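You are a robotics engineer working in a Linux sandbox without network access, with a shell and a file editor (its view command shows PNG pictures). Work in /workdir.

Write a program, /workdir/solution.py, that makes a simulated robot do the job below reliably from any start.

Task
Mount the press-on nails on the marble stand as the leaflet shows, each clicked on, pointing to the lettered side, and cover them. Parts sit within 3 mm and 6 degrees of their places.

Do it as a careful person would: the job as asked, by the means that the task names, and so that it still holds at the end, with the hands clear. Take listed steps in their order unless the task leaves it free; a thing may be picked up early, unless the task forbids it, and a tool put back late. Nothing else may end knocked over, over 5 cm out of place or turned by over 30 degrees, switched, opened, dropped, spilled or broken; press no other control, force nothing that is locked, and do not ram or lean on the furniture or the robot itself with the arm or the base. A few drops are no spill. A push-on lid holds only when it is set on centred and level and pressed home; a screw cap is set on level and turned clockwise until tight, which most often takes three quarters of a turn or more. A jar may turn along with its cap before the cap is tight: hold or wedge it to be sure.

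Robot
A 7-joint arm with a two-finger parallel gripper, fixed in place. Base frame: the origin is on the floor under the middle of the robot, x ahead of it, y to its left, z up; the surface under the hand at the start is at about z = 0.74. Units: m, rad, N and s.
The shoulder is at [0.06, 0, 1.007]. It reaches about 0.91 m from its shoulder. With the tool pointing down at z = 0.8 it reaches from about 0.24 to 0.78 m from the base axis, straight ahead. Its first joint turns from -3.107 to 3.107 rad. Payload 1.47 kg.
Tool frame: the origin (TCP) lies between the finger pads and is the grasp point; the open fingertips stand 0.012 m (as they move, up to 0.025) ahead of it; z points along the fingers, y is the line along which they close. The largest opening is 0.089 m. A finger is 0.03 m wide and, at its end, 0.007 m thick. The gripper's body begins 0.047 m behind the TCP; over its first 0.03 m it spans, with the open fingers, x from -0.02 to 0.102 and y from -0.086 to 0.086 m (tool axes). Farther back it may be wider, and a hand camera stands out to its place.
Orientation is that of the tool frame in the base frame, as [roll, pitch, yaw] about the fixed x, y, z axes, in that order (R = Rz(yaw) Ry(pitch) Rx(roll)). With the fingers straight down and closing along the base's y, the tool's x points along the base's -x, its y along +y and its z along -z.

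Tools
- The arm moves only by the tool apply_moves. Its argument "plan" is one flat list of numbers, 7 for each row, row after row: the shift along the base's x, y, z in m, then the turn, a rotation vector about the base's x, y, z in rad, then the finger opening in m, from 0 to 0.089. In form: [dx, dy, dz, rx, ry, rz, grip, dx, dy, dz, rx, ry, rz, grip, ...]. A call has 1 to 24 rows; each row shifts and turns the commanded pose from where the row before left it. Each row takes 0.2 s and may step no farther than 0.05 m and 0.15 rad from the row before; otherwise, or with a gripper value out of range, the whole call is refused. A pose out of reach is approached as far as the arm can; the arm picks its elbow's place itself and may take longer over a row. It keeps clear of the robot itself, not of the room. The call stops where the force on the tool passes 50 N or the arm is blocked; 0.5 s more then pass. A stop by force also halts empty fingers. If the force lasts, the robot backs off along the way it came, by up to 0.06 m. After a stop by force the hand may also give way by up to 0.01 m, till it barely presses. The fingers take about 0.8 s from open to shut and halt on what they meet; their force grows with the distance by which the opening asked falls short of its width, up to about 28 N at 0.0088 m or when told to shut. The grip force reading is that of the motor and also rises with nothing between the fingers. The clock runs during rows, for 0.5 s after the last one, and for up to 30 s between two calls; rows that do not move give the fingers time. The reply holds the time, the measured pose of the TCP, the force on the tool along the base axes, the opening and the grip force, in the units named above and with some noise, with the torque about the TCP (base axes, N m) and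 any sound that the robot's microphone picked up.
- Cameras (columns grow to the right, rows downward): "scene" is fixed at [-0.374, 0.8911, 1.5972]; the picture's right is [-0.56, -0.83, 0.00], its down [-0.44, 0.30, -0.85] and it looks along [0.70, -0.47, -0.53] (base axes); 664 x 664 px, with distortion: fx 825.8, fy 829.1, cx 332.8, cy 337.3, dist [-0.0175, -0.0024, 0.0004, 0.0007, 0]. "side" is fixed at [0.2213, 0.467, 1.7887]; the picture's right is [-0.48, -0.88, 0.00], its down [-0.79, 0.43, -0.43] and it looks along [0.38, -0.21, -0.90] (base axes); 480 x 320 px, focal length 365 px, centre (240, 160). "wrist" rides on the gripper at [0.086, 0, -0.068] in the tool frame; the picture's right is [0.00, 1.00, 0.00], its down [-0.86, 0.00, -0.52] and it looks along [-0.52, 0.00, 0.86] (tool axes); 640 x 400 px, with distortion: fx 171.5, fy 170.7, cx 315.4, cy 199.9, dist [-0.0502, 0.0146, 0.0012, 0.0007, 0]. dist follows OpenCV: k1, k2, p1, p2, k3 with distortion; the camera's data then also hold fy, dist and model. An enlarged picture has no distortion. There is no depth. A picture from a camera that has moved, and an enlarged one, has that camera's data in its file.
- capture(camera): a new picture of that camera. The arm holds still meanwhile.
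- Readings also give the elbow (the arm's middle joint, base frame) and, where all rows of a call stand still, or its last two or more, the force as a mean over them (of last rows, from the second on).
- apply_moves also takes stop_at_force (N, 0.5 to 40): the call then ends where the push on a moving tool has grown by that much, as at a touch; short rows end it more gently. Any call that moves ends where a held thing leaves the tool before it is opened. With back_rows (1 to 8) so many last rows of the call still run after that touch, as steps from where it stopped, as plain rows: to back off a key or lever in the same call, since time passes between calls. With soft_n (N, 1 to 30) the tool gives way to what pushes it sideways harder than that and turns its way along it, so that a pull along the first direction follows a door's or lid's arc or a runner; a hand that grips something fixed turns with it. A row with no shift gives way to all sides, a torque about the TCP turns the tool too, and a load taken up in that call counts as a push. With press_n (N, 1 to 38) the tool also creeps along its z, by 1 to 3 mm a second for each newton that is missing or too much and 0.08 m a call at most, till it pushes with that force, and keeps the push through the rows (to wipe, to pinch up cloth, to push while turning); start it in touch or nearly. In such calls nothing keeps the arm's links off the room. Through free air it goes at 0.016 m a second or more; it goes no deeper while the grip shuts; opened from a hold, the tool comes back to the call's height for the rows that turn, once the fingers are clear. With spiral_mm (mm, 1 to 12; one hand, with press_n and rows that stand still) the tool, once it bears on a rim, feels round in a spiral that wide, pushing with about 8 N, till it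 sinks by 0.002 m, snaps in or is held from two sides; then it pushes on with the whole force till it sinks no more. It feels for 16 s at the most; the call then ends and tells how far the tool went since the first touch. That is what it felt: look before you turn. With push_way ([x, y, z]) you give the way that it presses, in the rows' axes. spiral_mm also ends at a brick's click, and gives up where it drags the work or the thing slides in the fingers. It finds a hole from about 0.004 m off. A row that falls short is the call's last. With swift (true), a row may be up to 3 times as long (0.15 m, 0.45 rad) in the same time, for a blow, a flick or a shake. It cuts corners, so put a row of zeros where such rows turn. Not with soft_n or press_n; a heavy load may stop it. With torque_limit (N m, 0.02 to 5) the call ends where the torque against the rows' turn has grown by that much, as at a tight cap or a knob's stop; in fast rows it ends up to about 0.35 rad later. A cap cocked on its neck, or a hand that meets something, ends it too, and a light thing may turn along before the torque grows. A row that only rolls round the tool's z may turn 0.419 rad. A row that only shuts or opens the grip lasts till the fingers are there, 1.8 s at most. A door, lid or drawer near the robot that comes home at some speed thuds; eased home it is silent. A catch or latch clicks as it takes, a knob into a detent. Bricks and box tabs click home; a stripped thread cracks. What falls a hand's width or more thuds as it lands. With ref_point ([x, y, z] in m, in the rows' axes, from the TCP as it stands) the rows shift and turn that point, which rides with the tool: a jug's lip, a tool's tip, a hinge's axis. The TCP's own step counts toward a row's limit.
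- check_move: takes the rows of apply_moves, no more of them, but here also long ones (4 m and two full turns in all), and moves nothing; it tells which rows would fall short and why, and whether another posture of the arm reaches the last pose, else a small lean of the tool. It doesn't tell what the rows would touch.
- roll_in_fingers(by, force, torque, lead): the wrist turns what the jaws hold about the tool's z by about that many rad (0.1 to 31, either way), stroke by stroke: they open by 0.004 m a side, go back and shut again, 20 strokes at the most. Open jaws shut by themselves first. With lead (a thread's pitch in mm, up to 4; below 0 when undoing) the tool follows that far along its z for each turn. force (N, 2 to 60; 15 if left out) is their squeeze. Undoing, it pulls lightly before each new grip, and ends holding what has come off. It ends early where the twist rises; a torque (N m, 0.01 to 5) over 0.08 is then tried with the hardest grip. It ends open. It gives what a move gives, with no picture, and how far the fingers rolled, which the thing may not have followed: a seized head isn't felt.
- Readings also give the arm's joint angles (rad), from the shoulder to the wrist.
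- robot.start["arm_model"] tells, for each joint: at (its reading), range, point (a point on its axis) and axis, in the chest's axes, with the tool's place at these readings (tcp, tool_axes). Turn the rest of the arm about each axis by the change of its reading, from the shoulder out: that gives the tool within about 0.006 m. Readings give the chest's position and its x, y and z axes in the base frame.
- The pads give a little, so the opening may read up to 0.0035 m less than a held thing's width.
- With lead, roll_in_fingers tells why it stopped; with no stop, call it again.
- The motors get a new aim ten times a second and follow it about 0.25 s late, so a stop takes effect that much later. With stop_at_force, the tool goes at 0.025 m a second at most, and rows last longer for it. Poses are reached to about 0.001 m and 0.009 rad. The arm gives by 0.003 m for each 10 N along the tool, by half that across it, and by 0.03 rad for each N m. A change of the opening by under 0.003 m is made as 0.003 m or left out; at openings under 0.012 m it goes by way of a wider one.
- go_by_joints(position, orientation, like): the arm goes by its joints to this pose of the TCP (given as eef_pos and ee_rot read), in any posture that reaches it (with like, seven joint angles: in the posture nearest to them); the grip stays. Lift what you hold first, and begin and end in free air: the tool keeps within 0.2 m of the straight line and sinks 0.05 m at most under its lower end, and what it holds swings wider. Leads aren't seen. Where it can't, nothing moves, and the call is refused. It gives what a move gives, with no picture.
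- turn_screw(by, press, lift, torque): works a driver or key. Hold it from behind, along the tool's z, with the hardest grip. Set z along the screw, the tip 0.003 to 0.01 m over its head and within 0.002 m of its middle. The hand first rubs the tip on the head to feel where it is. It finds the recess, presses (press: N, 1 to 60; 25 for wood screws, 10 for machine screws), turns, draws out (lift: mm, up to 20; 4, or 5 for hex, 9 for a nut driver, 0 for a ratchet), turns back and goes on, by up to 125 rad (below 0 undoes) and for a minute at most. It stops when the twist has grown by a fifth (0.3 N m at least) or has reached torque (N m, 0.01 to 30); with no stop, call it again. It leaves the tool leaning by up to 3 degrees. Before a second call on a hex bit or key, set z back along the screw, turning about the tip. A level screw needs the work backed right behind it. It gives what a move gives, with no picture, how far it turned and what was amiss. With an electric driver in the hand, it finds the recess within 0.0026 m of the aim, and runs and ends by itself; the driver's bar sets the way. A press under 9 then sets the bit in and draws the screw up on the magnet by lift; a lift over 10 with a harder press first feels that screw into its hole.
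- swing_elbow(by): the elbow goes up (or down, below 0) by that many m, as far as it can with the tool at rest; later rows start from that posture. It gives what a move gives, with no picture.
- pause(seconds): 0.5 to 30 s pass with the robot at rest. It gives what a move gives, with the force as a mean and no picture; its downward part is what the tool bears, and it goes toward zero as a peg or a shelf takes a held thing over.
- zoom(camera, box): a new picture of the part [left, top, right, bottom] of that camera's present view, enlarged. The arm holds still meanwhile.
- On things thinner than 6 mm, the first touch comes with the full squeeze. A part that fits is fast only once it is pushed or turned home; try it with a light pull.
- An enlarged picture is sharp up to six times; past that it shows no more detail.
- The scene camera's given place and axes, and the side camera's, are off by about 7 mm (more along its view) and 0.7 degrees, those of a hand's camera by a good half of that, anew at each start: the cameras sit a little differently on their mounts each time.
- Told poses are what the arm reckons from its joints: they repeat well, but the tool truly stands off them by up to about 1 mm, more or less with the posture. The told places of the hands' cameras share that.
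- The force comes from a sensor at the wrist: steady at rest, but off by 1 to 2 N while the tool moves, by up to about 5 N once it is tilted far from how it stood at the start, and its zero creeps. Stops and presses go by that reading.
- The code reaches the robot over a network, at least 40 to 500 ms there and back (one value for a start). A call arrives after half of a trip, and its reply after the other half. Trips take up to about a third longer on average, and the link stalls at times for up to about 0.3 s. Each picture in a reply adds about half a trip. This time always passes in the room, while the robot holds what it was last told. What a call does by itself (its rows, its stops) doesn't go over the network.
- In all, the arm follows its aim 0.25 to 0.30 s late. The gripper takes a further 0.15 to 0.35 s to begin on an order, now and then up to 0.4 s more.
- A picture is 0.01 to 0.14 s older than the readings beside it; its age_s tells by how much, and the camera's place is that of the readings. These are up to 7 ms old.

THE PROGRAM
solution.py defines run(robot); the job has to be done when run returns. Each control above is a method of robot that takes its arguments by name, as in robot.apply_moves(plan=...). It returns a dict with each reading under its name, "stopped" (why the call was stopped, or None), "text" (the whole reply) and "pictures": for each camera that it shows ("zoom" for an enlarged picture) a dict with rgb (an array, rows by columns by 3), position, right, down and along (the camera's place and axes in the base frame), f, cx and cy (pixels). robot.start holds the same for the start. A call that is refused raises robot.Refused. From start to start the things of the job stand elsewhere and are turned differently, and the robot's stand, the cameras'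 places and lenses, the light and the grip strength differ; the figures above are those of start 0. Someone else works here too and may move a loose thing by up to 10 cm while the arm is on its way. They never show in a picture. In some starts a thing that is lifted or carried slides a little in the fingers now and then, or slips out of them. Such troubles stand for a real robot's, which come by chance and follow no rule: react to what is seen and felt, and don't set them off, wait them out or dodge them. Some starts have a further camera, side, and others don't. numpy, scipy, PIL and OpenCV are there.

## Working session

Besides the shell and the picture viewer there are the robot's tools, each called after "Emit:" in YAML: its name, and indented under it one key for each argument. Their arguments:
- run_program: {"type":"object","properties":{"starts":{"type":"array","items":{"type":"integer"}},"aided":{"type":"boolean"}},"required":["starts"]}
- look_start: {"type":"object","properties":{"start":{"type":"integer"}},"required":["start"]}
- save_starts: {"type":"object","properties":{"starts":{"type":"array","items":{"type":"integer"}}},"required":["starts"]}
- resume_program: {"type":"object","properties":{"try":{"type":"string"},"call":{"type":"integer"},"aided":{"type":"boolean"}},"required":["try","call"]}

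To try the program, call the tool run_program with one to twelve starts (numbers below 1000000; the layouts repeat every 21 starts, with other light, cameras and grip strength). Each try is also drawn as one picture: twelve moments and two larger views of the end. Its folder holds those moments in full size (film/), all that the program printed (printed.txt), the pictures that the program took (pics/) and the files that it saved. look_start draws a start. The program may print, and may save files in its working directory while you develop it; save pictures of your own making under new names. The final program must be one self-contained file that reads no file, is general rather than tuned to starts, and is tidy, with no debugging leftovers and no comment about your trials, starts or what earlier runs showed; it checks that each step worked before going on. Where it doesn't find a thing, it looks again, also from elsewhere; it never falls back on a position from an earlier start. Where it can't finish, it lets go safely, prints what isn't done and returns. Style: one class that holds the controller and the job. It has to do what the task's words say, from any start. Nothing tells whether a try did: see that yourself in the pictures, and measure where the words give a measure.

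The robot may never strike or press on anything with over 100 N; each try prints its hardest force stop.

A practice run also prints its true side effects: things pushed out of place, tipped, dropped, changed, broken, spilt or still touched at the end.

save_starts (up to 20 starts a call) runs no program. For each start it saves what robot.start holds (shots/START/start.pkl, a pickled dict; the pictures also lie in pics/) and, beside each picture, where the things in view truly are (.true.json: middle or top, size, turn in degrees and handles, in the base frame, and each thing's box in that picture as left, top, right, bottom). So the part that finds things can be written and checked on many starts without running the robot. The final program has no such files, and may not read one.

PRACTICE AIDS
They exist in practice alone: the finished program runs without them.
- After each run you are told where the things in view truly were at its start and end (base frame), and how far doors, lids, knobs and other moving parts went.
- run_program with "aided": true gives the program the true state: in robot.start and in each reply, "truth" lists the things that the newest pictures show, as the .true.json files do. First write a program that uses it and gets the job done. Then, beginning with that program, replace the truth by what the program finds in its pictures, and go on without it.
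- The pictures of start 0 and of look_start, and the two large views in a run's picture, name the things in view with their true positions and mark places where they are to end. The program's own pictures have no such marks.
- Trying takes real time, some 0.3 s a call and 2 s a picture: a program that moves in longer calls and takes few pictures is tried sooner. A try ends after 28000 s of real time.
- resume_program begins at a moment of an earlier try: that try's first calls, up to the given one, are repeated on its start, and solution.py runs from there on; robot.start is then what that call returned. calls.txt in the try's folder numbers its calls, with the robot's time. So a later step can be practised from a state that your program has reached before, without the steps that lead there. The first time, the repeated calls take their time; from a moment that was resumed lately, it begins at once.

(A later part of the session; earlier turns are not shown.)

```bash
cd /workdir && cat src/d_vision.py src/e_survey.py
```

```text
    # ---- Colours

    def set_balance(self, views):
        """Takes the pale green table top as the reference for colour and brightness."""
        pixels = np.vstack([view.rgb[::6, ::6].reshape(-1, 3) for view in views]) + 1
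        tint = np.log(pixels[:, [0, 2]] / pixels[:, 1:2])
        greenish = (tint.sum(1) < -0.06) & (tint[:, 0] < 0.05) & (tint[:, 1] < 0.1)
        table = pixels[np.linalg.norm(tint - np.median(tint[greenish], 0), axis=1) < 0.04]
        self.balance = (TABLE_TINT / np.median(table / table[:, 1:2], 0)).astype(np.float32)
        self.dim = 0.5 * np.median(table[:, 1])

    def classes(self, view):
        """The colour class of each pixel."""
        if view.classes is None:
            rgb = cv2.GaussianBlur(view.rgb * self.balance, (0, 0), 1.0)
            tone = np.log(rgb + 8)
            red, blue = (np.clip(100 * (tone[..., i] - tone[..., 1]) + 128.5, 0, 255).astype(np.uint8) for i in (0, 2))
            view.classes = NEAREST_COLOUR[red, blue]
            view.classes[(view.classes == CLASS["white"]) & (rgb[..., 1] < self.dim)] = CLASS["dark"]
        return view.classes

    def coloured(self, view, colours):
        return np.isin(self.classes(view), [CLASS[name] for name in colours])

    def silhouette(self, view, pieces):
        mask = np.zeros(view.rgb.shape[:2], np.uint8)
        place, axes = self.eye(view)
        for piece in pieces:
            depth = (piece - place) @ axes[:, 2] - 0.03
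            front, back = piece[depth > 0, None], piece[None, depth <= 0]
            share = depth[depth > 0, None] / (depth[depth > 0, None] - depth[None, depth <= 0])
            if len(front):
                paint(mask, self.project(view, np.vstack([front[:, 0], *(front + (back - front) * share[..., None])])))
        return mask

    @staticmethod
    def fingers(view):
        half, tip = view.opening / 2 / MM, fingertip(view.opening) / MM
        shape = np.array([(x, half + y, tip + z) for x in (-16, 16)
                          for y, z in ((0, 1), (9, 1), (0, -40), (24, -40), (52, -70))]) * MM
        return [(shape * (1, side, 1)) @ view.tool.T + view.tcp for side in (-1, 1)]

    def known(self, without=None):
        return [thing for thing in self.things() + [self.leaflet] if thing is not without]

    def sightings(self, view):
        """Patches that have the colour and the size of a part and do not belong to a known thing."""
        place, axes = self.eye(view)
        centre = self.ground_point(view, np.array(view.rgb.shape[1::-1]) / 2, self.table)
        scale = view.f * MM / ((centre - place) @ axes[:, 2])
        taken = [piece for thing in self.known() for piece in corners(thing)]
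        taken = self.silhouette(view, self.fingers(view)) | cv2.dilate(self.silhouette(view, taken), disc(3 * scale))
        found = []
        for kind, (colours, thin, least, most, height) in LOOKS.items():
            mask = (self.coloured(view, colours) & (taken == 0)).astype(np.uint8)
            if kind == "white":
                mask[self.pale_ground(view, scale) > 0] = 0
            mask = cv2.morphologyEx(cv2.morphologyEx(mask, cv2.MORPH_OPEN, disc(thin * scale)),
                                    cv2.MORPH_CLOSE, disc(5 * scale))
            _, _, stats, centres = cv2.connectedComponentsWithStats(mask)
            for area, pixel in zip(stats[1:, cv2.CC_STAT_AREA], centres[1:]):
                point = self.ground_point(view, pixel, self.table + height * MM)
                area = area * ((point - place) @ axes[:, 2] / view.f / MM) ** 2
                fringe = kind in NAILS and any(other.kind in NAILS and other.kind != kind and other.area > 0.1 * area
                                               and np.linalg.norm(other.place - point) < 0.018 for other in found)
                if least < area < most and not fringe and self.on_table(point) > 0.012 \
                        and self.distance(point, self.scenery()) > -0.005:
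                    found.append(Record(kind=kind, place=point, eye=place, ray=unit(point - place), area=area))
        return found

    def pale_ground(self, view, scale):
        """Where the marble or a glare on the cover could be taken for something white."""
        stand = self.stand
        mask = self.silhouette(view, corners(stand, [cuboid(*MARBLE), cuboid(*PLATE)]))
        mask[self.silhouette(view, corners(stand, [cuboid(*PLATE[:2], PLATE[3], PLATE[3])])) > 0] = 0
        mask |= self.silhouette(view, corners(stand, [SHAPES["hole"][0] + (i * HOLE_PITCH, 0, 0) for i in range(-2, 3)]))
        if self.cover:
            mask |= self.silhouette(view, corners(self.cover, [cuboid(*COVER[:2], COVER[3], COVER[3])]))
        return cv2.dilate(mask, disc(6 * scale))

    def on_table(self, point):
        """How far inside the table's edge a point lies."""
        return cv2.pointPolygonTest(self.table_top, (float(point[0]), float(point[1])), True)

    # ---- Outlines

    def outline(self, view, thing):
        """Points on a thing's outline in a picture, their pixels and the outline's normals there."""
        place, axes = self.eye(view)
        hulls = []
        for piece in corners(thing):
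            pixels = self.project(view, piece)
            order = cv2.convexHull(pixels.astype(np.float32), returnPoints=False)[:, 0]
            sides = np.roll(pixels[order], -1, 0) - pixels[order]
            hulls.append((piece[order], pixels[order], sides, unit(sides[:, ::-1] * (1, -1))))
        towards = thing.axes[:, 2] * np.sign((place - thing.place) @ thing.axes[:, 2])
        found = []
        for points, pixels, sides, normals in hulls:
            lengths = np.linalg.norm(sides, axis=1)
            marks = np.r_[0, np.cumsum(lengths)]
            along = np.arange(1.5, marks[-1], 3)
            i = np.searchsorted(marks, along) - 1
            j, share, depth = (i + 1) % len(points), (along - marks[i]) / lengths[i], (points - place) @ axes[:, 2]
            spots = pixels[i] + sides[i] * share[:, None]
            share = share * depth[i] / (share * depth[i] + (1 - share) * depth[j])
            points = points[i] + (points[j] - points[i]) * share[:, None]
            free = np.ones(len(i), bool)
            for piece, (_, others, _, outward) in zip(corners(thing), hulls):
                outside = ((spots + 2 * normals[i]) @ outward.T - (others * outward).sum(1)).max(1) > 0
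                free &= outside | (points @ towards > (piece @ towards).max() + 2.5 * MM)
            found.append(np.c_[points, spots, normals[i]][free])
        found = np.vstack(found)
        found = found[((found[:, 3:5] > 8) & (found[:, 3:5] < np.array(view.rgb.shape[1::-1]) - 8)).all(1)]
        at = found[:, 4].astype(int), found[:, 3].astype(int)
        beside = np.abs((found[:, :3] - view.tcp) @ view.tool[:, 1]) > view.opening / 2 + MM
        hidden = (self.silhouette(view, self.fingers(view))[at] > 0) & beside & (thing.kind != "fingertips")
        if self.held and self.held.kind != thing.kind:
            hidden |= cv2.dilate(self.silhouette(view, corners(self.held)), disc(9))[at] > 0
        return np.split(found[~hidden], [3, 5], 1)

    @staticmethod
    def edges(view, pixels, normals, reach, faintest):
        """How far along each normal the best edge lies, and whether there is one."""
        steps = np.arange(-reach, reach + 1)
        path = (pixels[:, None] + steps[:, None] * normals[:, None]).astype(np.float32)
        slope = np.gradient(cv2.remap(view.soft, path[..., 0], path[..., 1], cv2.INTER_LINEAR,
                                      borderMode=cv2.BORDER_REPLICATE), axis=1)
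        grey = slope.mean(2, keepdims=True)
        strength = np.sqrt((grey ** 2).sum(2) + 6 * ((slope - grey) ** 2).sum(2))
        best = (strength * np.exp(-0.5 * (steps / (0.8 * reach)) ** 2))[:, 1:-1].argmax(1) + 1
        before, peak, after = (strength[np.arange(len(best)), best + k] for k in (-1, 0, 1))
        fine = np.clip(0.5 * (before - after) / np.minimum(before - 2 * peak + after, -1e-6), -1, 1)
        return steps[best] + fine, (peak > faintest) & (peak >= np.maximum(before, after))

    def fit(self, thing, views, play, reaches=(12, 8, 5, 4), frame=np.eye(3), calibrate=False, faintest=0.08):
        """Moves a thing till its outline lies on edges; returns the share of the outline that does.

        play is how far it may be off: three shifts in mm and three turns in degrees, along the frame's axes.
        A picture with an anchor shows that fixed thing instead, and only tells of the camera's mount.
        """
        play = np.r_[np.multiply(play[:3], MM), np.multiply(play[3:], DEG), calibrate * np.repeat([4 * MM, DEG], 3)]
        gone = np.zeros(12)
        for reach in reaches:
            rows, misses, total = [np.zeros((0, 12))], [np.zeros(0)], 0
            for view in views:
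                points, pixels, normals = self.outline(view, view.anchor or thing)
                if len(points):
                    offsets, seen = self.edges(view, pixels, normals, reach, faintest)
                    place, axes = self.eye(view)
                    pull = np.c_[normals * view.f, -((pixels - view.centre) * normals).sum(1)] @ axes.T
                    pull /= ((points - place) @ axes[:, 2])[:, None]
                    own = np.c_[pull @ frame, np.cross(points - thing.place, pull) @ frame] * (view.anchor is None)
                    rows.append(np.c_[own, -pull @ view.axes, -np.cross(points - place, pull) @ axes][seen] * play)
                    misses.append(offsets[seen])
                    total += len(points)
            rows, misses, step = np.vstack(rows), np.concatenate(misses), np.zeros(12)
            for softness in (reach / 2, reach / 3, reach / 4, reach / 5):
                weights = 0.15 / (1 + ((misses - rows @ step) / softness) ** 2)
                step = np.linalg.solve(rows.T @ (rows * weights[:, None]) + np.eye(12), rows.T @ (weights * misses) - gone)
            gone += step
            thing.place = thing.place + frame @ (step * play)[:3]
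            thing.axes = turn(frame @ (step * play)[3:6]) @ thing.axes
            self.mount_error = self.mount_error + (step * play)[6:]
        return (np.abs(misses - rows @ step) < 1.5).sum() / max(total, 40)

    def refit(self, thing, view, play, frame):
        """The best of several fits that begin a little to each side of a thing's known pose."""
        starts = [(0, 0)] + [far * np.array(way) for far in (2, 4) for way in ((1, 0), (-1, 0), (0, 1), (0, -1))]
        guesses = [pose(thing.kind, thing.place + frame[:, :2] @ start * MM, thing.axes) for start in starts]
        for guess in guesses:
            guess.share = self.fit(guess, [view], play, (12, 8, 6, 5, 4), frame)
        return max(guesses, key=lambda guess: guess.share - 15 * np.linalg.norm(guess.place - thing.place))

    def likeness(self, view, thing, evidence):
        """A map of how well a thing's colours match a picture, by the pixel at which its middle is set."""
        shrink, masks = evidence
        half = 40
        origin = self.project(view, middle(thing))
        stencil = np.zeros((2 * half + 1, 2 * half + 1, 2), np.float32)
        layers = [((self.project(view, piece) - origin) * shrink + half, (0, 1) if thing.kind in NAILS and i else (2, 0))
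                  for i, piece in enumerate(corners(thing))]
        for pixels, value in layers[::-1 if (self.eye(view)[0] - thing.place) @ thing.axes[:, 2] > 0 else 1]:
            paint(stencil, pixels, value)
        return cv2.matchTemplate(cv2.copyMakeBorder(masks, *[half] * 4, cv2.BORDER_CONSTANT), stencil, cv2.TM_CCORR)

    def recognise(self, kind, near, views, known=(), attitude=None):
        """The pose of a thing that pictures show near a point, with the share of its outline that they bear out.

        Where its attitude is given, so is its height, and one picture is enough.
        """
        if attitude is None:
            attitudes = [Rotation.from_euler("xyz", (roll, pitch, yaw), degrees=True).as_matrix()
                         for roll, pitch in RESTS.get(kind, NAIL_RESTS)
                         for yaw in (range(0, 360, 15) if kind in NAILS or roll else (0,))]
            grid, play = np.mgrid[-18:19:1.5, -18:19:1.5, -24:25:2], (6, 6, 6, 20, 20, 20)
        else:
            attitudes, grid, play = [attitude], np.mgrid[-12:13:0.75, -12:13:0.75, :1], (6, 6, 0, 0, 0, 10)
        grid = grid.reshape(3, -1).T * MM + near
        grid = grid[grid[:, 2] > self.table]
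        windows, guides = [], []
        for view in views:
            place, axes = self.eye(view)
            shrink = 1.5 / MM * ((near - place) @ axes[:, 2]) / view.f
            corner = self.project(view, near) * shrink - 72
            masks = np.dstack([self.coloured(view, colours) for colours in (LOOKS[kind][0], ["white"])])
            masks[self.silhouette(view, [piece for thing in known for piece in corners(thing)]) > 0] = False
            guide = masks[..., 0] | (masks[..., 1] & (kind in NAILS))
            guide = cv2.morphologyEx(guide.astype(np.float32), cv2.MORPH_CLOSE, disc(2 / shrink))
            guides.append(Record(**{**vars(view), "soft": np.dstack([cv2.GaussianBlur(3 * guide, (0, 0), 2)] * 3)}))
            masks = cv2.warpAffine(masks - np.float32(0.4), np.c_[np.eye(2) * shrink, -corner], (144, 144))
            windows.append((view, (shrink, masks), corner))

        def scores(thing, points):
            total = 0
            for view, evidence, corner in windows:
                at = np.clip(self.project(view, points) * evidence[0] - corner + 0.5, 0, 143).astype(int)
                total = total + self.likeness(view, thing, evidence)[at[:, 1], at[:, 0]]
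            return total

        guesses = []
        for axes in attitudes:
            guess = pose(kind, near, axes)
            guess.place += near - middle(guess)
            found = scores(guess, grid)
            guess.place, guess.score = guess.place + grid[found.argmax()] - near, found.max()
            guesses.append(guess)
        guesses = [pose(kind, guess.place, guess.axes) for guess in sorted(guesses, key=lambda guess: -guess.score)[:5]
                   for _ in range(2)]
        for rank, guess in enumerate(guesses):
            if rank % 2 == 0:
                self.fit(guess, guides, play, (24, 16, 10))
            guess.share = self.fit(guess, views, play, (14, 10, 8, 6, 5, 4)[2 - 2 * (rank % 2):])
            guess.score = scores(guess, middle(guess)[None])[0]
        most = max(1.0, *(guess.score for guess in guesses))
        return max(guesses, key=lambda guess: guess.share + guess.score / most)

    def face_cover(self, cover, span):
        """Turns the clear cover about its knob, by up to so many degrees, till its faint edges match a new picture."""
        view = self.picture(cover.place + 0.03 * UP, 0.095)
        shade = cv2.GaussianBlur(np.log(view.rgb.mean(2) + 5), (0, 0), 1.2)
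        slopes = np.dstack([cv2.Sobel(shade, -1, 1, 0), cv2.Sobel(shade, -1, 0, 1)]) / 8
        slopes[self.silhouette(view, self.fingers(view)) > 0] = 0
        for yaws, shifts in ((np.arange(-span, span, 0.5), (-1.5, 0, 1.5)), (np.arange(-10, 11) / 10, np.arange(-8, 9) / 5)):
            yaw, shift = np.array(list(product(yaws, shifts))).T
            axes = turn(np.outer(yaw * DEG, UP)) @ cover.axes
            places = cover.place + axes[:, :, 1] * shift[:, None] * MM
            pixels = self.project(view, COVER_WIRES.reshape(-1, 3) @ axes.transpose(0, 2, 1) + places[:, None])
            slope = cv2.remap(slopes, pixels.astype(np.float32), None, cv2.INTER_LINEAR).reshape(len(axes), -1, 10, 2)
            normal = unit((pixels[:, 9::10] - pixels[:, ::10])[..., ::-1] * (1, -1))
            strength = np.linalg.norm(slope, axis=-1).mean(2)
            agreement = (slope.mean(2) * normal).sum(-1) / (strength + 0.002)
            score = ((agreement ** 2 - 0.15) * (strength > 0) / (1 + (strength / 0.05) ** 2)).mean(1)
            cover.place, cover.axes = places[score.argmax()], axes[score.argmax()]
        cover.share = min(cover.share, 4 * score.max())

    # ---- The lie of the table

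    def overhead(self, views, height, weights):
        """A map, seen from straight above, of the weights of the colours that pictures show at a height."""
        values = np.array([weights.get(name, 0) for name in COLOURS], np.float32)
        ground = np.dstack([MAP_GRID, np.full(MAP_GRID.shape[:2], self.table + height * MM)])
        total, count = np.zeros((2, *ground.shape[:2]), np.float32)
        for view in views:
            pixels = self.project(view, ground).astype(np.float32)
            open_view = 1 - self.silhouette(view, self.fingers(view)).astype(np.float32)
            total += cv2.remap(values[self.classes(view)] * open_view, pixels, None, cv2.INTER_LINEAR)
            count += cv2.remap(open_view, pixels, None, cv2.INTER_LINEAR)
        return total / np.maximum(count, 1)

    def search_map(self, kind, chart, boxes, yaws):
        """Where a pattern of boxes (length, width, offset across, weight) matches a map best, and how well."""
        size = int(max(box[0] for box in boxes) * MM / MAP_STEP * 0.6) + 10
        padded = cv2.copyMakeBorder(chart, size, size, size, size, cv2.BORDER_CONSTANT)
        best = -np.inf, None
        for yaw in yaws:
            axes = turn((yaw - 90) * DEG * UP)
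            stencil = np.zeros((2 * size + 1,) * 2, np.float32)
            for length, width, offset, weight in boxes:
                points = (cuboid(length, width, 0, 0) + (0, offset * MM, 0)) @ axes.T
                paint(stencil, points[:, :2] / MAP_STEP + size, weight)
            _, score, _, (column, row) = cv2.minMaxLoc(cv2.matchTemplate(padded, stencil / np.abs(stencil).sum(),
                                                                         cv2.TM_CCORR))
            if score > best[0]:
                best = score, pose(kind, [*MAP_GRID[row, column], self.table], axes)
        return best

    @staticmethod
    def patches(chart, least):
        """The outlines of the patches of a map that cover at least so many square metres."""
        outlines = cv2.findContours((chart > 0.5).astype(np.uint8), cv2.RETR_EXTERNAL, cv2.CHAIN_APPROX_SIMPLE)[0]
        return [MAP_GRID[outline[:, 0, 1], outline[:, 0, 0]].astype(np.float32) for outline in outlines
                if cv2.contourArea(outline) * MAP_STEP ** 2 > least]

    def map_stand(self, views):
        """Finds the stand; its y axis points away from the lettered side, which faces the robot."""
        chart = self.overhead(views, MARBLE[3], {"white": 1, "dark": 1})
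        score, stand = self.search_map("marble", chart, [(MARBLE[0] + 50, MARBLE[1] + 50, 0, -1), (*MARBLE[:2], 0, 1)],
                                       range(-90, 90, 4))
        if score < 0.25 or self.on_table(stand.place) < 0:
            raise Setback("the stand was not found")
        self.fit(stand, views, (8, 8, 0, 0, 0, 3), (10, 6))
        stand = pose("stand", stand.place, stand.axes)
        self.fit(stand, views, (4, 4, 0, 0, 0, 2), (10, 8, 6, 4), calibrate=not self.calibrated)
        self.place_stand(stand)

    def place_stand(self, stand):
        """Takes a new pose for the stand, and for all that sits on it."""
        for thing in self.things():
            if thing.seat is not None:
                twist = stand.axes @ self.stand.axes.T
                thing.place, thing.axes = stand.place + twist @ (thing.place - self.stand.place), twist @ thing.axes
        self.stand = stand

    def map_table(self, views):
        """Finds the table's edges and the large things that the hand has to keep clear of."""
        chart = cv2.morphologyEx(self.overhead(views, 0, {"table": 1, "mat": 1}), cv2.MORPH_OPEN, disc(9))
        self.table_top = cv2.convexHull(max(self.patches(chart, 0), key=cv2.contourArea))
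        inside = paint(np.zeros(chart.shape, np.float32), (self.table_top[:, 0] - MAP_GRID[0, 0]) / MAP_STEP)
        self.clutter, self.boards = [], []
        for patch in self.patches(self.overhead(views, 0, {"cloth": 2}) * inside, 0.003):
            centre, (length, width), yaw = cv2.minAreaRect(patch)
            heap = pose("cloth", [*centre, self.table], turn(yaw * DEG * UP))
            self.clutter.append(self.solid(heap, length / MM, width / MM, 0, 85, 0.3 * min(length, width) / MM))
        chart = self.overhead(views, BOARD[3], {"wood": 1, "holder": 1}) * inside
        for _ in range(2):
            score, board = self.search_map("board", chart, [(BOARD[0] + 20, BOARD[1] + 20, 0, -1), (*BOARD[:2], 0, 1)],
                                           range(-90, 90, 4))
            if score > 0.45:
                self.fit(board, views, (6, 6, 0, 0, 0, 3), (8, 5, 4))
                self.boards.append(board)
                paint(chart, (corners(board)[0][:, :2] - MAP_GRID[0, 0]) / MAP_STEP, 0)
        chart = self.overhead(views, 0, {"white": 1, "dark": 1, "table": -1}) * inside
        _, self.leaflet = self.search_map("leaflet", chart, [(LEAFLET[0] + 60, 60, 0, -1), (LEAFLET[0], 30, 15, 1)],
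                                          range(-45, 46, 3))
        self.fit(self.leaflet, views, (10, 10, 0, 0, 0, 3), (10, 6, 4))
```

```bash
cd /workdir && cat src/f_grasp.py src/g_find.py
```

```text
    # ---- Choosing a grasp

    @staticmethod
    def square_pinches(thing):
        """Ways to pinch a part between opposite faces, in its own frame, with the box that the pads have to miss."""
        def pinch(centre, line, width, depths, missed=None):
            return Record(centre=np.multiply(centre, MM), line=line, width=width * MM, skew=np.zeros(3), depths=depths,
                          missed=missed, cost=0.3 * bool(missed))

        x, y, z = np.eye(3)
        if thing.kind == "holder":
            lines = [level(yaw) for yaw in np.arange(0, 180, 20) * DEG] if tilt(thing) < 20 * DEG else [
                thing.axes.T @ unit(np.cross(thing.axes[:, 2], UP))]
            return ([pinch((0, 0, 10.5), line, 19.7, (6, 4)) for line in lines]
                    + [pinch((0, 0, 36), line, 17.7, (8, 5), (24, 24, 0, 15, 12)) for line in lines])
        length, width = NAILS[thing.kind]
        return [pinch((-1.5, 0, 11), y, max(width, 12.5), (8, 6, 4)), pinch((1, 0, 11), y, max(width, 12.5), (2.5,)),
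                pinch((0.08 * length, 0, 14.7), x, length, (7, 5, 4, 3.2, 2.5)),
                pinch((0, 0, 4.5), x, 12.5, (5, 3.5), (length, width + 2, 10, 18)), pinch((0, 0, 8.3), z, 16.8, (5, 4))]

    @staticmethod
    def skew_pinches(thing):
        """Pinches along any level line, between the outermost points, where friction holds them."""
        points, found = np.vstack(SHAPES[thing.kind]), []
        for yaw in np.arange(0, 180, 10) * DEG:
            line = thing.axes.T @ level(yaw)
            span = points @ line
            one, other = points[span > span.max() - 0.4 * MM], points[span < span.min() + 0.4 * MM]
            apart = np.linalg.norm(np.cross(one[:, None] - other, line), axis=2)
            i, j = np.unravel_index(apart.argmin(), apart.shape)
            if apart[i, j] < 0.55 * np.ptp(span):
                found.append(Record(centre=(one[i] + other[j]) / 2, line=line, width=np.ptp(span), missed=None,
                                    skew=(one[i] - other[j]) / 2, depths=(5, 3.5, 2.2),
                                    cost=1 + 3 * apart[i, j] / np.ptp(span)))
        return found

    def upright_grasps(self, thing):
        """Grasps from straight above that fit the way in which a thing is set on the stand."""
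        if tilt(thing) > 3 * DEG:
            return []
        if thing.kind == "holder":
            yaws, width, tips = np.arange(0, 360, 15) * DEG, 19.7 * MM, 9.5 * MM
        elif thing.kind == "cover":
            yaws, width, tips = heading(thing.axes[:, 1]) + np.array([0, np.pi]), 16 * MM, 69 * MM
        else:
            yaws, width, tips = [heading(-thing.axes[:, 0])], max(NAILS[thing.kind][1], 12.5) * MM, 3 * MM
        tcp = thing.place + (tips + fingertip(width)) * UP
        grasps = [Record(tcp=tcp, axes=hand_axes(yaw), width=width, opening=width + 2 * room, cost=cost, put=None,
                         centre=thing.place, line=None if thing.kind not in NAILS else thing.axes[:, 1])
                  for yaw in yaws for room, cost in ROOMS]
        return self.clear_grasps(thing, grasps)

    def clear_grasps(self, thing, grasps):
        """The grasps that the hand can come down to without brushing anything, at a cost for small gaps."""
        floors, obstacles, kept = self.floors(), self.obstacles(thing), []
        for width, opening in {(grasp.width, grasp.opening) for grasp in grasps}:
            group = [grasp for grasp in grasps if (grasp.width, grasp.opening) == (width, opening)]
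            tcp, axes = np.array([grasp.tcp for grasp in group]), np.array([grasp.axes for grasp in group])
            low = np.minimum(*(self.hand_clearance(tcp, axes, span, floors) for span in (width, opening)))
            good = np.flatnonzero(low > SKIN + 0.6 * MM)
            if len(good):
                gap = np.min([self.hand_clearance(tcp[good] + rise * UP, axes[good], opening, obstacles)
                              for rise in (0, 0.012, 0.025)], 0)
                for i, room in zip(good, gap):
                    group[i].cost += 250 * max(0, 8 * MM - room)
                    kept += [group[i]] * int(room > 1.8 * MM)
        return kept

    def turning_grasps(self, thing, pinches):
        """Grasps by which a part can be set down elsewhere, more upright if possible, each with the lean to do so."""
        points = np.vstack(corners(thing))[::3]
        ups = np.array([hand_axes(0, lean)[2] for lean in LEANS])
        grasps = []
        for pinch in pinches:
            centre, line, width = thing.place + thing.axes @ pinch.centre, thing.axes @ pinch.line, pinch.width
            if abs(line[2]) > 0.45:
                continue
            if abs(line[2]) < 0.15:
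                line = unit(line * (1, 1, 0))
            down = unit(line * line[2] - UP)
            group = []
            for side, lean in product((1, -1), LEANS):
                axes = turn(side * line * -lean) @ np.column_stack([np.cross(side * line, down), side * line, down])
                skew = np.abs(thing.axes @ pinch.skew @ axes)
                group += [Record(tcp=centre - axes @ (along * MM, 0, fingertip(width) - depth * MM - skew[2]), axes=axes,
                                 width=width, opening=width + 2 * room, centre=centre, line=line, frame=(side, lean),
                                 cost=pinch.cost + cost + 0.03 * abs(along) + 2.5 / depth + 3 * abs(line[2])
                                 + 0.4 * abs(lean))
                          for along, depth, (room, cost) in product((-11, -8, -4, 0, 4, 8, 11), pinch.depths, ROOMS)
                          if abs(along) + skew[0] / MM < 12 and (abs(along) in (0, 8) or tilt(thing) > 20 * DEG)]
            group = self.clear_grasps(thing, group)
            if not group:
                continue
            tcp, axes = np.array([grasp.tcp for grasp in group]), np.array([grasp.axes for grasp in group])
            balls = self.hand_balls(width)
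            lowest = (balls[:, :3] @ ups.T - balls[:, 3:] - 4 * MM * (balls[:, 3:] > 0.01)).min(0)
            under = (((points - tcp[:, None]) @ axes) @ ups.T).min(1)
            drop = np.maximum(0, under - lowest + 0.6 * MM)
            slant = np.arccos(np.clip((thing.axes[:, 2] @ axes) @ ups.T, -1, 1)) / DEG
            steep = np.abs((thing.axes[:, 0] @ axes) @ ups.T) * (thing.kind in NAILS)
            costs = np.where(slant < (22 if thing.kind in NAILS else 8), slant / 12,
                             np.where(slant < 110, 5 + np.abs(slant - 90) / 20, 8 + slant / 90))
            costs = costs + 5 * steep + 0.5 * drop / MM + 0.4 * np.abs(LEANS) + 1000 * (drop > 3 * MM)
            if pinch.missed:
                costs[self.hand_clearance(tcp, axes, width, [self.solid(thing, *pinch.missed)]) < 0] += 1000
            best = {}
            for grasp, row in zip(group, costs):
                grasp.cost, grasp.put = grasp.cost + row.min(), LEANS[row.argmin()]
                if grasp.cost < getattr(best.get(grasp.frame), "cost", 1000):
                    best[grasp.frame] = grasp
            grasps += best.values()
        return grasps

    def choose(self, grasps, doubt):
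        """The cheapest grasp that the arm reaches.  Doubt varies the choice after a failure."""
        for grasp in grasps:
            grasp.cost += doubt * self.chance.random()
        grasps = sorted(grasps, key=lambda grasp: grasp.cost)
        for first in range(0, len(grasps), 48):
            batch = grasps[first:first + 48]
            joints, effort = self.postures(np.array([grasp.tcp for grasp in batch]),
                                           np.array([grasp.axes for grasp in batch]))
            total = 0.3 * effort + [grasp.cost for grasp in batch]
            if np.isfinite(total.min()):
                grasp = batch[total.argmin()]
                grasp.joints = joints[total.argmin()]
                return grasp
        return None

    def plan(self, thing):
        doubt = 0.8 * min(self.failures[thing.kind], 4)
        direct = self.choose(self.upright_grasps(thing), doubt)
        if thing.kind == "cover" or direct and direct.cost < 1.6 + doubt:
            return direct
        square = self.choose(self.turning_grasps(thing, self.square_pinches(thing)), doubt)
        if square and square.cost < 7.5 + doubt:
            return square
        skew = self.choose(self.turning_grasps(thing, self.skew_pinches(thing)), doubt)
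        return min(filter(None, (square, skew)), key=lambda grasp: grasp.cost, default=None) or direct

    # ---- Finding the things

    def over_stand(self, along, height, yaw=0.0):
        """Brings the TCP to a height over the plate, with the camera on the lettered side."""
        stand = self.stand
        self.travel(stand.place + stand.axes @ (along, 0, PLATE[3] * MM + height),
                    hand_axes(heading(stand.axes[:, 1]) + yaw))
        self.settle()

    def calibrate(self):
        """Feels the height of the plate, then learns from pictures of it how the camera sits on its mount."""
        self.stand_clear(0)
        self.over_stand(HOLE_PITCH / 2, 0.11)
        shut = self.picture(self.tcp + 0.02 * self.axes[:, 2], 0.02)
        self.reach(self.tcp - 0.072 * UP)
        if not self.feel_down(0.026):
            raise Setback("the stand was not felt")
        self.table = self.stand.place[2] = self.tcp[2] - fingertip(0) - PLATE[3] * MM
        self.stand_clear(WIDE_OPEN)
        views = []
        for along, height, yaw in ((0, 100, 0), (0, 100, -80), (0, 100, -40), (0, 100, 40), (0, 100, 80), (70, 100, 0),
                                   (-70, 100, 0), (0, 200, 0)):
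            self.over_stand(along * MM, height * MM, yaw * DEG)
            views.append(self.picture(self.stand.place + PLATE[3] * MM * UP, 0.09))
        if self.fit(self.stand, views, (4, 4, 0, 0, 0, 2), (20, 14, 10, 7, 5, 4, 4), calibrate=True) < 0.6:
            raise Setback("the stand was not seen clearly")
        tips = pose("fingertips", shut.tcp, shut.tool)
        if self.fit(tips, [shut], (2, 2, 0, 0, 0, 0), (24, 16, 10, 6, 4), shut.tool) > 0.35:
            self.mount_error[:3] -= (tips.place - shut.tcp) @ shut.axes
            shut.anchor = pose("fingertips", shut.tcp, shut.tool)
            self.fit(self.stand, views + [shut], (4, 4, 0, 0, 0, 2), (14, 10, 7, 5, 4, 4), calibrate=True)
        self.calibrated = True
        return views

    def survey(self):
        """Maps the whole table; returns the pictures."""
        self.haze = 90
        self.stand_clear(WIDE_OPEN)
        views = list(self.tiles())
        if self.balance is None:
            self.set_balance(views)
        self.map_table(views)
        if self.stand_moved or not self.calibrated:
            self.map_stand(views)
        if self.calibrated:
            return views
        closer = self.calibrate()
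        self.map_table(views)
        return views + closer[-1:]

    def missing(self):
        wanted = Counter(holder=len(NAILS), **dict.fromkeys(SEATS, 1))
        return wanted - Counter(thing.kind for thing in self.things())

    def lose(self, thing, reason):
        """Forgets where a thing is, so that it is looked for; returns the setback."""
        self.held = None
        self.last_seen = np.r_[thing.place[:2], self.table]
        if thing is self.cover:
            self.cover = None
        else:
            self.parts.remove(thing)
        return Setback(f"the {thing.name} {reason}")

    def search(self):
        """Looks for what is missing: round the place where it was last seen, or else all over the table."""
        near, self.last_seen = self.last_seen, None
        if self.calibrated and not self.stand_moved and (
                self.failures["search"] if near is None else self.distance(near, [self.solid(self.stand, *MARBLE)]) < 0):
            self.check_seats()
            if not self.missing():
                return
        if near is None:
            views = self.survey()
        else:
            self.haze = 50 if self.cover else 90
            self.stand_clear(WIDE_OPEN)
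            self.face(near, 0.3, (15, 30, 45))
            views = [self.picture(near, 0.14)]
        if self.cover is None:
            self.examine(views, ["cover"], lambda seen: np.linalg.norm(seen.place - self.stand.place))
        if self.cover:
            self.haze = 50
            self.examine(views, ["holder"], lambda seen: (seen.area < 200, -heading(seen.place)))
            self.examine(views, list(NAILS), lambda seen: (seen.kind == "white", -seen.area))
        if near is None and self.missing():
            raise Setback("not found: " + ", ".join(self.missing()))

    def check_seats(self):
        """Looks whether missing parts sit at their places after all."""
        self.haze = 50 if self.cover else 90
        for kind, seat in [(kind, seat) for kind in self.missing() if kind != "cover" for seat in self.free_seats(kind)]:
            if kind in self.missing() and (kind == "holder" or seat not in self.free_seats("holder")):
                self.stand_clear(WIDE_OPEN)
                self.over_stand(seat * HOLE_PITCH, 0.1)
                goal = self.goal(kind, seat)
                view = self.picture(middle(goal), 0.035)
                guesses = [pose(kind, goal.place, turn(yaw * DEG * UP) @ goal.axes)
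                           for yaw in range(0, 360 if kind in NAILS else 1, 15)]
                for guess in guesses:
                    guess.share = self.fit(guess, [view], (2, 2, 0, 0, 0, 8), (20, 14, 10, 7, 5, 4))
                part = max(guesses, key=lambda guess: guess.share)
                if part.share > 0.45 and np.linalg.norm(part.place - goal.place) < 4 * MM:
                    part.seat = seat
                    self.parts.append(part)

    def examine(self, views, kinds, order):
        """Inspects the sightings of some kinds in turn, till none of these kinds is missing."""
        visited = []
        for seen in sorted((seen for view in views for seen in self.sightings(view) if seen.kind in kinds), key=order):
            wanted = [kind for kind in kinds if kind in self.missing()]
            settled = visited + [middle(thing) for thing in self.things() if thing.kind in kinds and thing.seat is None]
            if not wanted or seen.kind not in wanted + ["white"] or any(
                    np.linalg.norm(np.cross(place - seen.eye, seen.ray)) < 0.012 for place in settled):
                continue
            visited.append(seen.place)
            try:
                self.inspect(wanted, seen.place)
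            except Setback:
                self.stand_clear(WIDE_OPEN)

    def inspect(self, kinds, near):
        """Looks closely at a point, from several sides if need be, and takes note of the thing that is there."""
        yaws = np.arange(0, 360, 20) * DEG
        for _ in range(3):
            self.face(near, 0.17, (30, 45, 58), yaws)
            yaws = yaws[np.abs(wrap(yaws - heading(-self.axes[:, 0]))) > 45 * DEG]
            views, found = [], []
            for reach in (0.045, 0.035):
                if views:
                    self.sidestep()
                views.append(self.picture(near, reach))
                misses = [(np.linalg.norm(np.cross(near - seen.eye, seen.ray)), seen)
                          for seen in self.sightings(views[-1]) if seen.kind in kinds or seen.kind == "white" and kinds[0] in NAILS]
                if misses and min(miss for miss, _ in misses) < 0.03:
                    found.append(min(misses, key=lambda pair: pair[0])[1])
                    across = [np.eye(3) - np.outer(seen.ray, seen.ray) for seen in found]
                    near = near + np.linalg.solve(sum(across) + 0.01 * np.eye(3),
                                                  sum(part @ (seen.eye - near) for part, seen in zip(across, found)))
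                if not found:
                    return
            guesses = [self.recognise(kind, near, views, self.known()) for kind in kinds
                       if any(seen.kind in (kind, "white") for seen in found)]
            thing = max(guesses, key=lambda guess: guess.share)
            if thing.share > 0.55 and self.note(thing, views):
                return

    def note(self, thing, views):
        """Rests a thing that was found on what bears it and adds it to those known; tells whether it is sound."""
        centre = middle(thing)
        upright = tilt(thing) < 7 * DEG
        if upright:
            thing.axes = turn(heading(thing.axes[:, 0]) * UP)
            thing.place += centre - middle(thing)
        points = np.vstack(corners(thing, SHAPES["case"] if thing.kind == "cover" else None))
        gap = (points[:, 2] - self.floor(points)).min()
        if abs(gap) < 3 * MM:
            self.fit(thing, views, (2, 2, 0, 0, 0, 3), (8, 5, 4))
            thing.lift = gap
            thing.place[2] -= gap
        if thing.kind == "cover":
            thing.axes = turn(-np.pi / 2 * UP)
            self.face_cover(thing, 90)
            if thing.share < 0.5:
                return False
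            self.cover = thing
        else:
            self.parts.append(thing)
        for seat in self.free_seats(thing.kind):
            if upright and np.linalg.norm(thing.place - self.goal(thing.kind, seat).place) < 3 * MM:
                thing.seat = seat
        return True
```

```bash
cd /workdir && cat src/h_job.py
```

```text
    # ---- Handling

    def hold(self, thing):
        self.held = thing
        thing.axes_in_hand, thing.place_in_hand = self.axes.T @ thing.axes, self.axes.T @ (thing.place - self.tcp)

    def hand_pose(self, place, axes):
        """The tool pose at which the held thing has this pose."""
        tool = axes @ self.held.axes_in_hand.T
        return place - tool @ self.held.place_in_hand, tool

    def hover(self, grasp, height):
        above = grasp.tcp + height * UP
        self.travel(above, grasp.axes, self.inverse(above[None], grasp.axes[None], grasp.joints[None])[0][0])
        self.settle()

    def pick(self, thing, grasp):
        """Checks from just above that a thing is still there, comes down round it and grips it."""
        self.stand_clear(grasp.opening)
        lift, thing.lift = thing.lift * UP, 0.0
        thing.place, grasp.tcp = thing.place + lift, grasp.tcp + lift
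        self.hover(grasp, np.ptp(np.vstack(corners(thing))[:, 2]) + 0.015)
        now = self.look_again(thing)
        twist = now.axes @ thing.axes.T
        if now.share < 0.38 or np.linalg.norm(middle(now) - middle(thing)) > 9 * MM or abs(rotvec(twist)[2]) > 12 * DEG:
            raise self.lose(thing, "is no longer where it was")
        tcp, axes = now.place + twist @ (grasp.tcp - thing.place), twist @ grasp.axes
        thing.place, thing.axes = now.place, now.axes
        self.come_down(thing, tcp, axes, lift)
        self.set_grip(0)
        if self.width < 5 * MM or grasp.put is None and abs(self.width - grasp.width) > 3.5 * MM:
            self.set_grip(grasp.opening)
            raise self.lose(thing, "was not gripped well")
        thing.place = thing.place + axes[:, 1] * ((self.tcp - tcp) @ axes[:, 1])
        if thing.kind not in NAILS and grasp.put is None:
            thing.axes = self.axes @ hand_axes(np.pi / 2).T
        self.hold(thing)

    def look_again(self, thing):
        """Where one close picture shows a thing whose height and attitude are known."""
        view = self.picture(middle(thing), 0.032)
        now = max(self.recognise(thing.kind, middle(thing), [view], [], thing.axes),
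                  self.refit(thing, view, (2, 2, 0, 0, 0, 6), np.eye(3)), key=lambda guess: guess.share)
        if thing.kind == "cover":
            self.face_cover(now, 25)
        return now

    def come_down(self, thing, tcp, axes, lift):
        """Lowers the open fingers round a thing.  Close over a floor, they feel for it and take their height from it."""
        gap = self.hand_clearance(tcp[None] - lift, axes[None], self.grip, self.floors())[0] - SKIN
        try:
            self.reach(np.r_[tcp[:2], self.tcp[2] - 8 * MM], axes)
            self.reach(tcp + 5 * MM * UP, axes)
        except Setback:
            raise self.lose(thing, "was in the way of the fingers") from None
        if self.feel_down(self.tcp[2] - tcp[2] + (gap + 3 * MM) * (gap < 2.5 * MM)):
            if self.tcp[2] > tcp[2] + 2 * MM:
                raise self.lose(thing, "was in the way of the fingers")
            thing.place[2] += self.tcp[2] + gap - tcp[2]
            tcp[2] = self.tcp[2] + gap
        if self.tcp[2] < tcp[2] - 0.4 * MM:
            self.reach(tcp, axes)

    def release(self, room):
        """Opens the fingers by some room on each side and lifts them off the thing."""
        thing, self.held = self.held, None
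        self.set_grip(self.width + 2 * room)
        self.rise(np.ptp(np.vstack(corners(thing))[:, 2]) + 0.012)
        self.settle()

    def set_aside(self, lean):
        """Sets the held thing down on a free part of the table, with the hand at a lean."""
        thing, load = self.held, self.load()
        others = self.solids()[1:]
        spots = np.array([(x, y, self.table + 5 * MM) for x in np.arange(0.3, 0.52, 0.03) for y in np.arange(-0.3, 0.5, 0.04)])
        room = np.minimum(self.distance(spots, others), [self.on_table(spot) for spot in spots])
        cost = 40 * np.maximum(0, 0.09 - room) + np.linalg.norm(spots - (thing.place + self.stand.place) / 2, axis=1)
        choices = [(rank, yaw) for rank in cost.argsort()[:6] for yaw in np.arange(0, 360, 30) * DEG]
        axes = np.array([hand_axes(yaw, lean) for _, yaw in choices])
        points = load @ axes.transpose(0, 2, 1)
        tcp = np.array([spots[rank] for rank, _ in choices]) - points.mean(1)
        tcp[:, 2] = self.table - points[..., 2].min(1)
        gap = self.hand_clearance(tcp, axes, self.width + 0.02, others, load)
        joints, effort = self.postures(tcp + 0.025 * UP, axes)
        total = effort + self.postures(tcp, axes)[1] + [4 * cost[rank] for rank, _ in choices] + 1000 * (gap < 0.012)
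        best = total.argmin()
        if total[best] > 500:
            raise Setback("there was no room to set a thing down")
        self.travel(tcp[best] + 0.025 * UP, axes[best], joints[best])
        self.reach(tcp[best] + 0.01 * UP, axes[best])
        self.put_down(0.025)

    def put_down(self, depth):
        """Lowers the held thing till it touches, lets go and forgets its pose, which it may change as it settles."""
        thing = self.held
        self.feel_down(depth)
        self.release(0.01)
        self.lose(thing, "was put down")
        return thing

    # ---- Mounting

    def goal(self, kind, seat):
        stand = self.stand
        return pose(kind, stand.place + stand.axes @ (seat * HOLE_PITCH, 0, FITS[kind][0] * MM),
                    stand.axes @ turn(-np.pi / 2 * UP * (kind in NAILS)))

    def free_seats(self, kind):
        taken = [thing.seat for thing in self.things() if thing.kind == kind]
        return [seat for seat in (range(2, -3, -1) if kind == "holder" else [SEATS[kind]]) if seat not in taken]

    def look_at_stand(self):
        view = self.picture(self.stand.place + PLATE[3] * MM * UP, 0.085)
        stand = pose("stand", self.stand.place, self.stand.axes)
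        if self.fit(stand, [view], (3, 3, 3, 0, 0, 2), (14, 10, 7, 5, 4)) < 0.4:
            self.stand_moved = True
            raise Setback("the stand is no longer where it was")
        top = PLATE[3] * MM * UP
        stand.place = self.ground_point(view, self.project(view, stand.place + top), self.table + top[2]) - top
        self.place_stand(stand)

    def look_at_seat(self, kind, seat, view):
        """Corrects the stand's place by one of its holes or holders; tells whether a picture shows it."""
        known = self.goal("holder", seat)
        if kind == "hole":
            known = pose(kind, np.r_[known.place[:2], self.table], known.axes)
        now = self.refit(known, view, (2, 2, 0, 0, 0, 0), known.axes)
        if now.share > 0.4:
            self.place_stand(pose("stand", self.stand.place + now.place - known.place, self.stand.axes))
        return now.share > 0.4

    def look_in_hand(self):
        """Measures how the held thing sits in the fingers."""
        thing = self.held
        view = self.picture(middle(thing) - 0.008 * UP * (thing.kind == "holder"), 0.032)
        now = self.refit(thing, view, (2, 1, 0, 0, 2, 4 * (thing.kind in NAILS)), self.axes)
        if thing.kind == "cover":
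            now.place, now.axes = now.place + middle(now) - middle(pose("cover", now.place, thing.axes)), thing.axes
            self.face_cover(now, 20)
        if now.share < 0.3:
            raise Setback(f"the {thing.name} has turned in the fingers")
        thing.place, thing.axes = now.place, now.axes
        self.hold(thing)
        return view

    def line_up(self, seat):
        """The pose that the held thing is to take, from a picture that shows it just above its place."""
        kind = self.held.kind
        view = self.look_in_hand()
        if kind == "cover":
            self.look_at_stand()
        elif not self.look_at_seat("holder" if kind in NAILS else "hole", seat, view):
            self.look_at_stand()
            if kind in NAILS:
                self.parts = [part for part in self.parts if (part.kind, part.seat) != ("holder", seat)]
            raise Setback(f"the place for the {self.held.name} is not as it should be")
        return self.goal(kind, seat)

    def insert(self, seat):
        """Lowers the held thing into its seat.  Where it stops on the rim, that tells how deep it sits in the hand."""
        thing = self.held
        depth = (FITS[thing.kind][1] - FITS[thing.kind][0]) * MM
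        goal = self.goal(thing.kind, seat)
        self.travel(*self.hand_pose(np.r_[goal.place[:2], self.table + 0.095], goal.axes))
        self.settle()
        self.look_at_stand()
        self.look_in_hand()
        goal = self.goal(thing.kind, seat)
        self.reach(*self.hand_pose(goal.place + (depth + 6 * MM) * UP, goal.axes))
        for offset in ((0, 0), (0, 0), (0, 1), (0, -1), (1, 0), (-1, 0)):
            goal = self.line_up(seat)
            aim = goal.place + self.stand.axes[:, :2] @ offset * MM
            self.reach(*self.hand_pose(aim + (depth + 2.5 * MM) * UP, goal.axes), 0.4 * MM)
            self.snapped = False
            self.feel_down(depth + 12 * MM, force=7)
            height = thing.place[2] - goal.place[2]
            if height < depth / 2:
                return
            thing.place[2] += depth - height
            self.hold(thing)
            self.rise(6 * MM)
            self.settle()
        raise Setback(f"the {thing.name} does not go in")

    def press(self):
        """Pushes straight down, harder and harder, till a snap is heard; tells whether it was.

        The arm bends under the push, so its aim is led against the bending and the hand stays over the part.
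        """
        self.settle()
        tcp, axes, rest = self.tcp, self.axes, self.wrench

        def bear(force):
            astray = np.r_[(tcp - self.tcp) * (1, 1, 0), rotvec(axes @ self.axes.T)]
            change = astray - self.compliance() @ (rest + (0, 0, force, 0, 0, 0) - self.wrench)
            return self.rows(change[:3], change[3:], 2)

        force = 0
        while not self.snapped and force < (31 if self.held else 42) and tcp[2] - self.tcp[2] < 3.5 * MM and bear(force + 3.5):
            force += 3.5
        for _ in range(8):
            if self.wrench[2] - rest[2] < 2:
                break
            bear(max(0, self.wrench[2] - rest[2] - 10))
        return self.snapped

    def confirm(self, thing):
        """Checks that a thing sits at its place."""
        goal = self.goal(thing.kind, thing.seat)
        now = self.look_again(pose(thing.kind, goal.place, thing.axes))
        if now.share < 0.36 or np.linalg.norm(now.place - goal.place) > 2.5 * MM:
            raise self.lose(thing, "does not sit at its place")
        thing.place, thing.axes = now.place, now.axes

    def mount(self, thing):
        """Brings a thing to its seat or, if it cannot be taken the right way, stands it up for the next time."""
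        grasp = self.plan(thing)
        if grasp is None:
            self.failures[thing.kind] += 0.5
            self.make_room(thing)
            return
        if grasp.put is not None:
            self.failures[thing.kind] += 0.25
            self.shift(thing, grasp)
            return
        self.pick(thing, grasp)
        self.rise(0.025)
        seat = self.free_seats(thing.kind)[0]
        self.insert(seat)
        thing.clicked = thing.kind in NAILS and self.press()
        thing.seat = seat
        self.release(4 * MM)
        self.confirm(thing)
        self.failures[thing.kind] /= 2

    def shift(self, thing, grasp):
        """Moves a thing to a free part of the table."""
        self.pick(thing, grasp)
        self.rise(0.025)
        self.set_aside(grasp.put or 0.0)
        self.inspect_again(thing)

    def make_room(self, thing):
        """Frees a part that offers no grasp: takes away a loose thing beside it, or else nudges it."""
        for other in self.things():
            if other is not thing and other.seat is None and self.distance(middle(thing), self.bulk(other)) < 0.04:
                self.ignored = other
                helps, self.ignored = self.plan(thing), None
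                grasp = helps and self.plan(other)
                if grasp:
                    self.shift(other, grasp)
                    return
        self.nudge(thing)

    def nudge(self, thing):
        """Pushes a part a little way towards open room with the shut fingertips."""
        centre, solids = middle(thing), self.solids(thing)
        points = np.vstack(corners(thing)) - centre
        pushes = []
        for yaw, (across, half), lean, above in product(np.arange(0, 360, 20) * DEG, ((0, 15), (180, 15), (90, 7), (-90, 7)),
                                                        (0, -25, 25), (0, 5)):
            way, axes = level(yaw), hand_axes(yaw + across * DEG, lean * DEG)
            tip = centre + way * ((points @ way).min() - half * MM - 4 * MM) + (above - 3 + 0.25 * abs(lean)) * MM * UP
            start = tip - axes[:, 2] * fingertip(0)
            path = np.array([start + 0.03 * UP, start + 0.012 * UP] + [start + way * far for far in (0, 0.012, 0.024)])
            gap = self.hand_clearance(path, np.array([axes] * len(path)), 0, solids).min()
            ahead = self.distance(centre + points[::5] + 0.022 * way + 2 * MM * UP, solids[1:]).min()
            if gap > 3 * MM and ahead > 0 and self.on_table(centre + 0.022 * way) > 0.05:
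                pushes.append(Record(tcp=start, axes=axes, way=way, cost=0.05 * half + 0.03 * abs(lean) + 0.2 * above
                                     - 60 * min(ahead, 0.03) - 100 * min(gap, 8 * MM)))
        push = self.choose(pushes, 1.0)
        if push is None:
            raise self.lose(thing, "cannot be reached")
        self.stand_clear(0)
        self.hover(push, 0.035)
        self.lose(thing, "is being moved")
        self.reach(push.tcp, push.axes)
        self.move(push.tcp + 0.024 * push.way, step=3 * MM, stop_at_force=6)
        self.move(self.tcp - 3 * MM * push.way)
        self.inspect_again(pose(thing.kind, thing.place + 0.02 * push.way, thing.axes))

    def inspect_again(self, thing):
        self.haze = 50
        self.stand_clear(WIDE_OPEN)
        self.inspect([thing.kind], middle(thing))

    def push_home(self, nail):
        """Clicks a nail on with the shut fingertips."""
        self.stand_clear(0)
        self.over_stand(nail.seat * HOLE_PITCH, nail.place[2] - self.table + 0.01 + fingertip(0))
        self.look_at_stand()
        self.confirm(nail)
        self.reach(nail.place + (0.021 + fingertip(0)) * UP)
        self.snapped = False
        if self.feel_down(0.01):
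            self.press()
            nail.clicked = True
        self.rise(0.025)
        self.settle()
        self.confirm(nail)

    def askew(self, nail):
        return abs(wrap(heading(nail.axes[:, 0]) - heading(-self.stand.axes[:, 1]))) > 3.5 * DEG

    def straighten(self, nail):
        """Turns a mounted nail till it points to the lettered side."""
        self.failures[nail.kind] += 0.5
        grasp = self.choose(self.upright_grasps(nail), 0)
        if grasp is None:
            raise Setback(f"the {nail.name} cannot be turned")
        self.pick(nail, grasp)
        self.look_in_hand()
        self.reach(*self.hand_pose(nail.place, self.goal(nail.kind, nail.seat).axes))
        self.release(4 * MM)
        self.confirm(nail)

    # ---- The job

    def undone(self):
        nails = {part.kind: part for part in self.parts if part.kind in NAILS and part.seat is not None}
        lacking = [f"{len(self.free_seats('holder'))} holders are not in their holes"] * bool(self.free_seats("holder"))
        for kind in NAILS:
            if kind not in nails:
                lacking.append(f"the {kind} nail is not mounted")
            elif not nails[kind].clicked or self.askew(nails[kind]):
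                lacking.append(f"the {kind} nail is not clicked on straight")
        return lacking + ["the cover is not on"] * bool(self.free_seats("cover"))

    def step(self):
        """Does the next thing in the leaflet's order: holders, nails, cover."""
        if self.missing() or self.stand_moved:
            self.task = "search"
            self.search()
            self.stand_moved = False
            return
        self.haze, self.last_seen = 0, None
        for nail in self.parts:
            if nail.kind in NAILS and nail.seat is not None and (not nail.clicked or self.askew(nail)):
                self.task = nail.kind
                (self.straighten if nail.clicked else self.push_home)(nail)
                return
        loose = [thing for thing in self.things() if thing.seat is None]
        thing = min(loose, key=lambda thing: (
            {"holder": 0, "cover": 2}.get(thing.kind, 1),
            (tilt(thing) > 7 * DEG) + np.linalg.norm(thing.place - self.shoulder)
            + 3 * int(self.failures[thing.kind]) * self.chance.random()))
        self.task = thing.kind
        self.mount(thing)

    def let_go(self):
        """Sets down what the hand still holds."""
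        for attempt in (lambda: (self.rise(0.03), self.set_aside(0.0)), lambda: self.put_down(0.15)):
            try:
                if self.held:
                    attempt()
            except Setback as setback:
                print(f"Setback: {setback}.")

    def work(self):
        while self.undone() and max(self.failures.values(), default=0) < 9:
            try:
                self.step()
            except (Setback, self.robot.Refused) as setback:
                print(f"Setback: {setback}.")
                self.failures[self.task] += 1
                self.let_go()
        self.haze = 150
        self.stand_clear(WIDE_OPEN)
        print("Not done: " + "; ".join(self.undone()) + "." if self.undone() else "The nails are mounted and covered.")


def run(robot):
    NailDisplay(robot).work()
```

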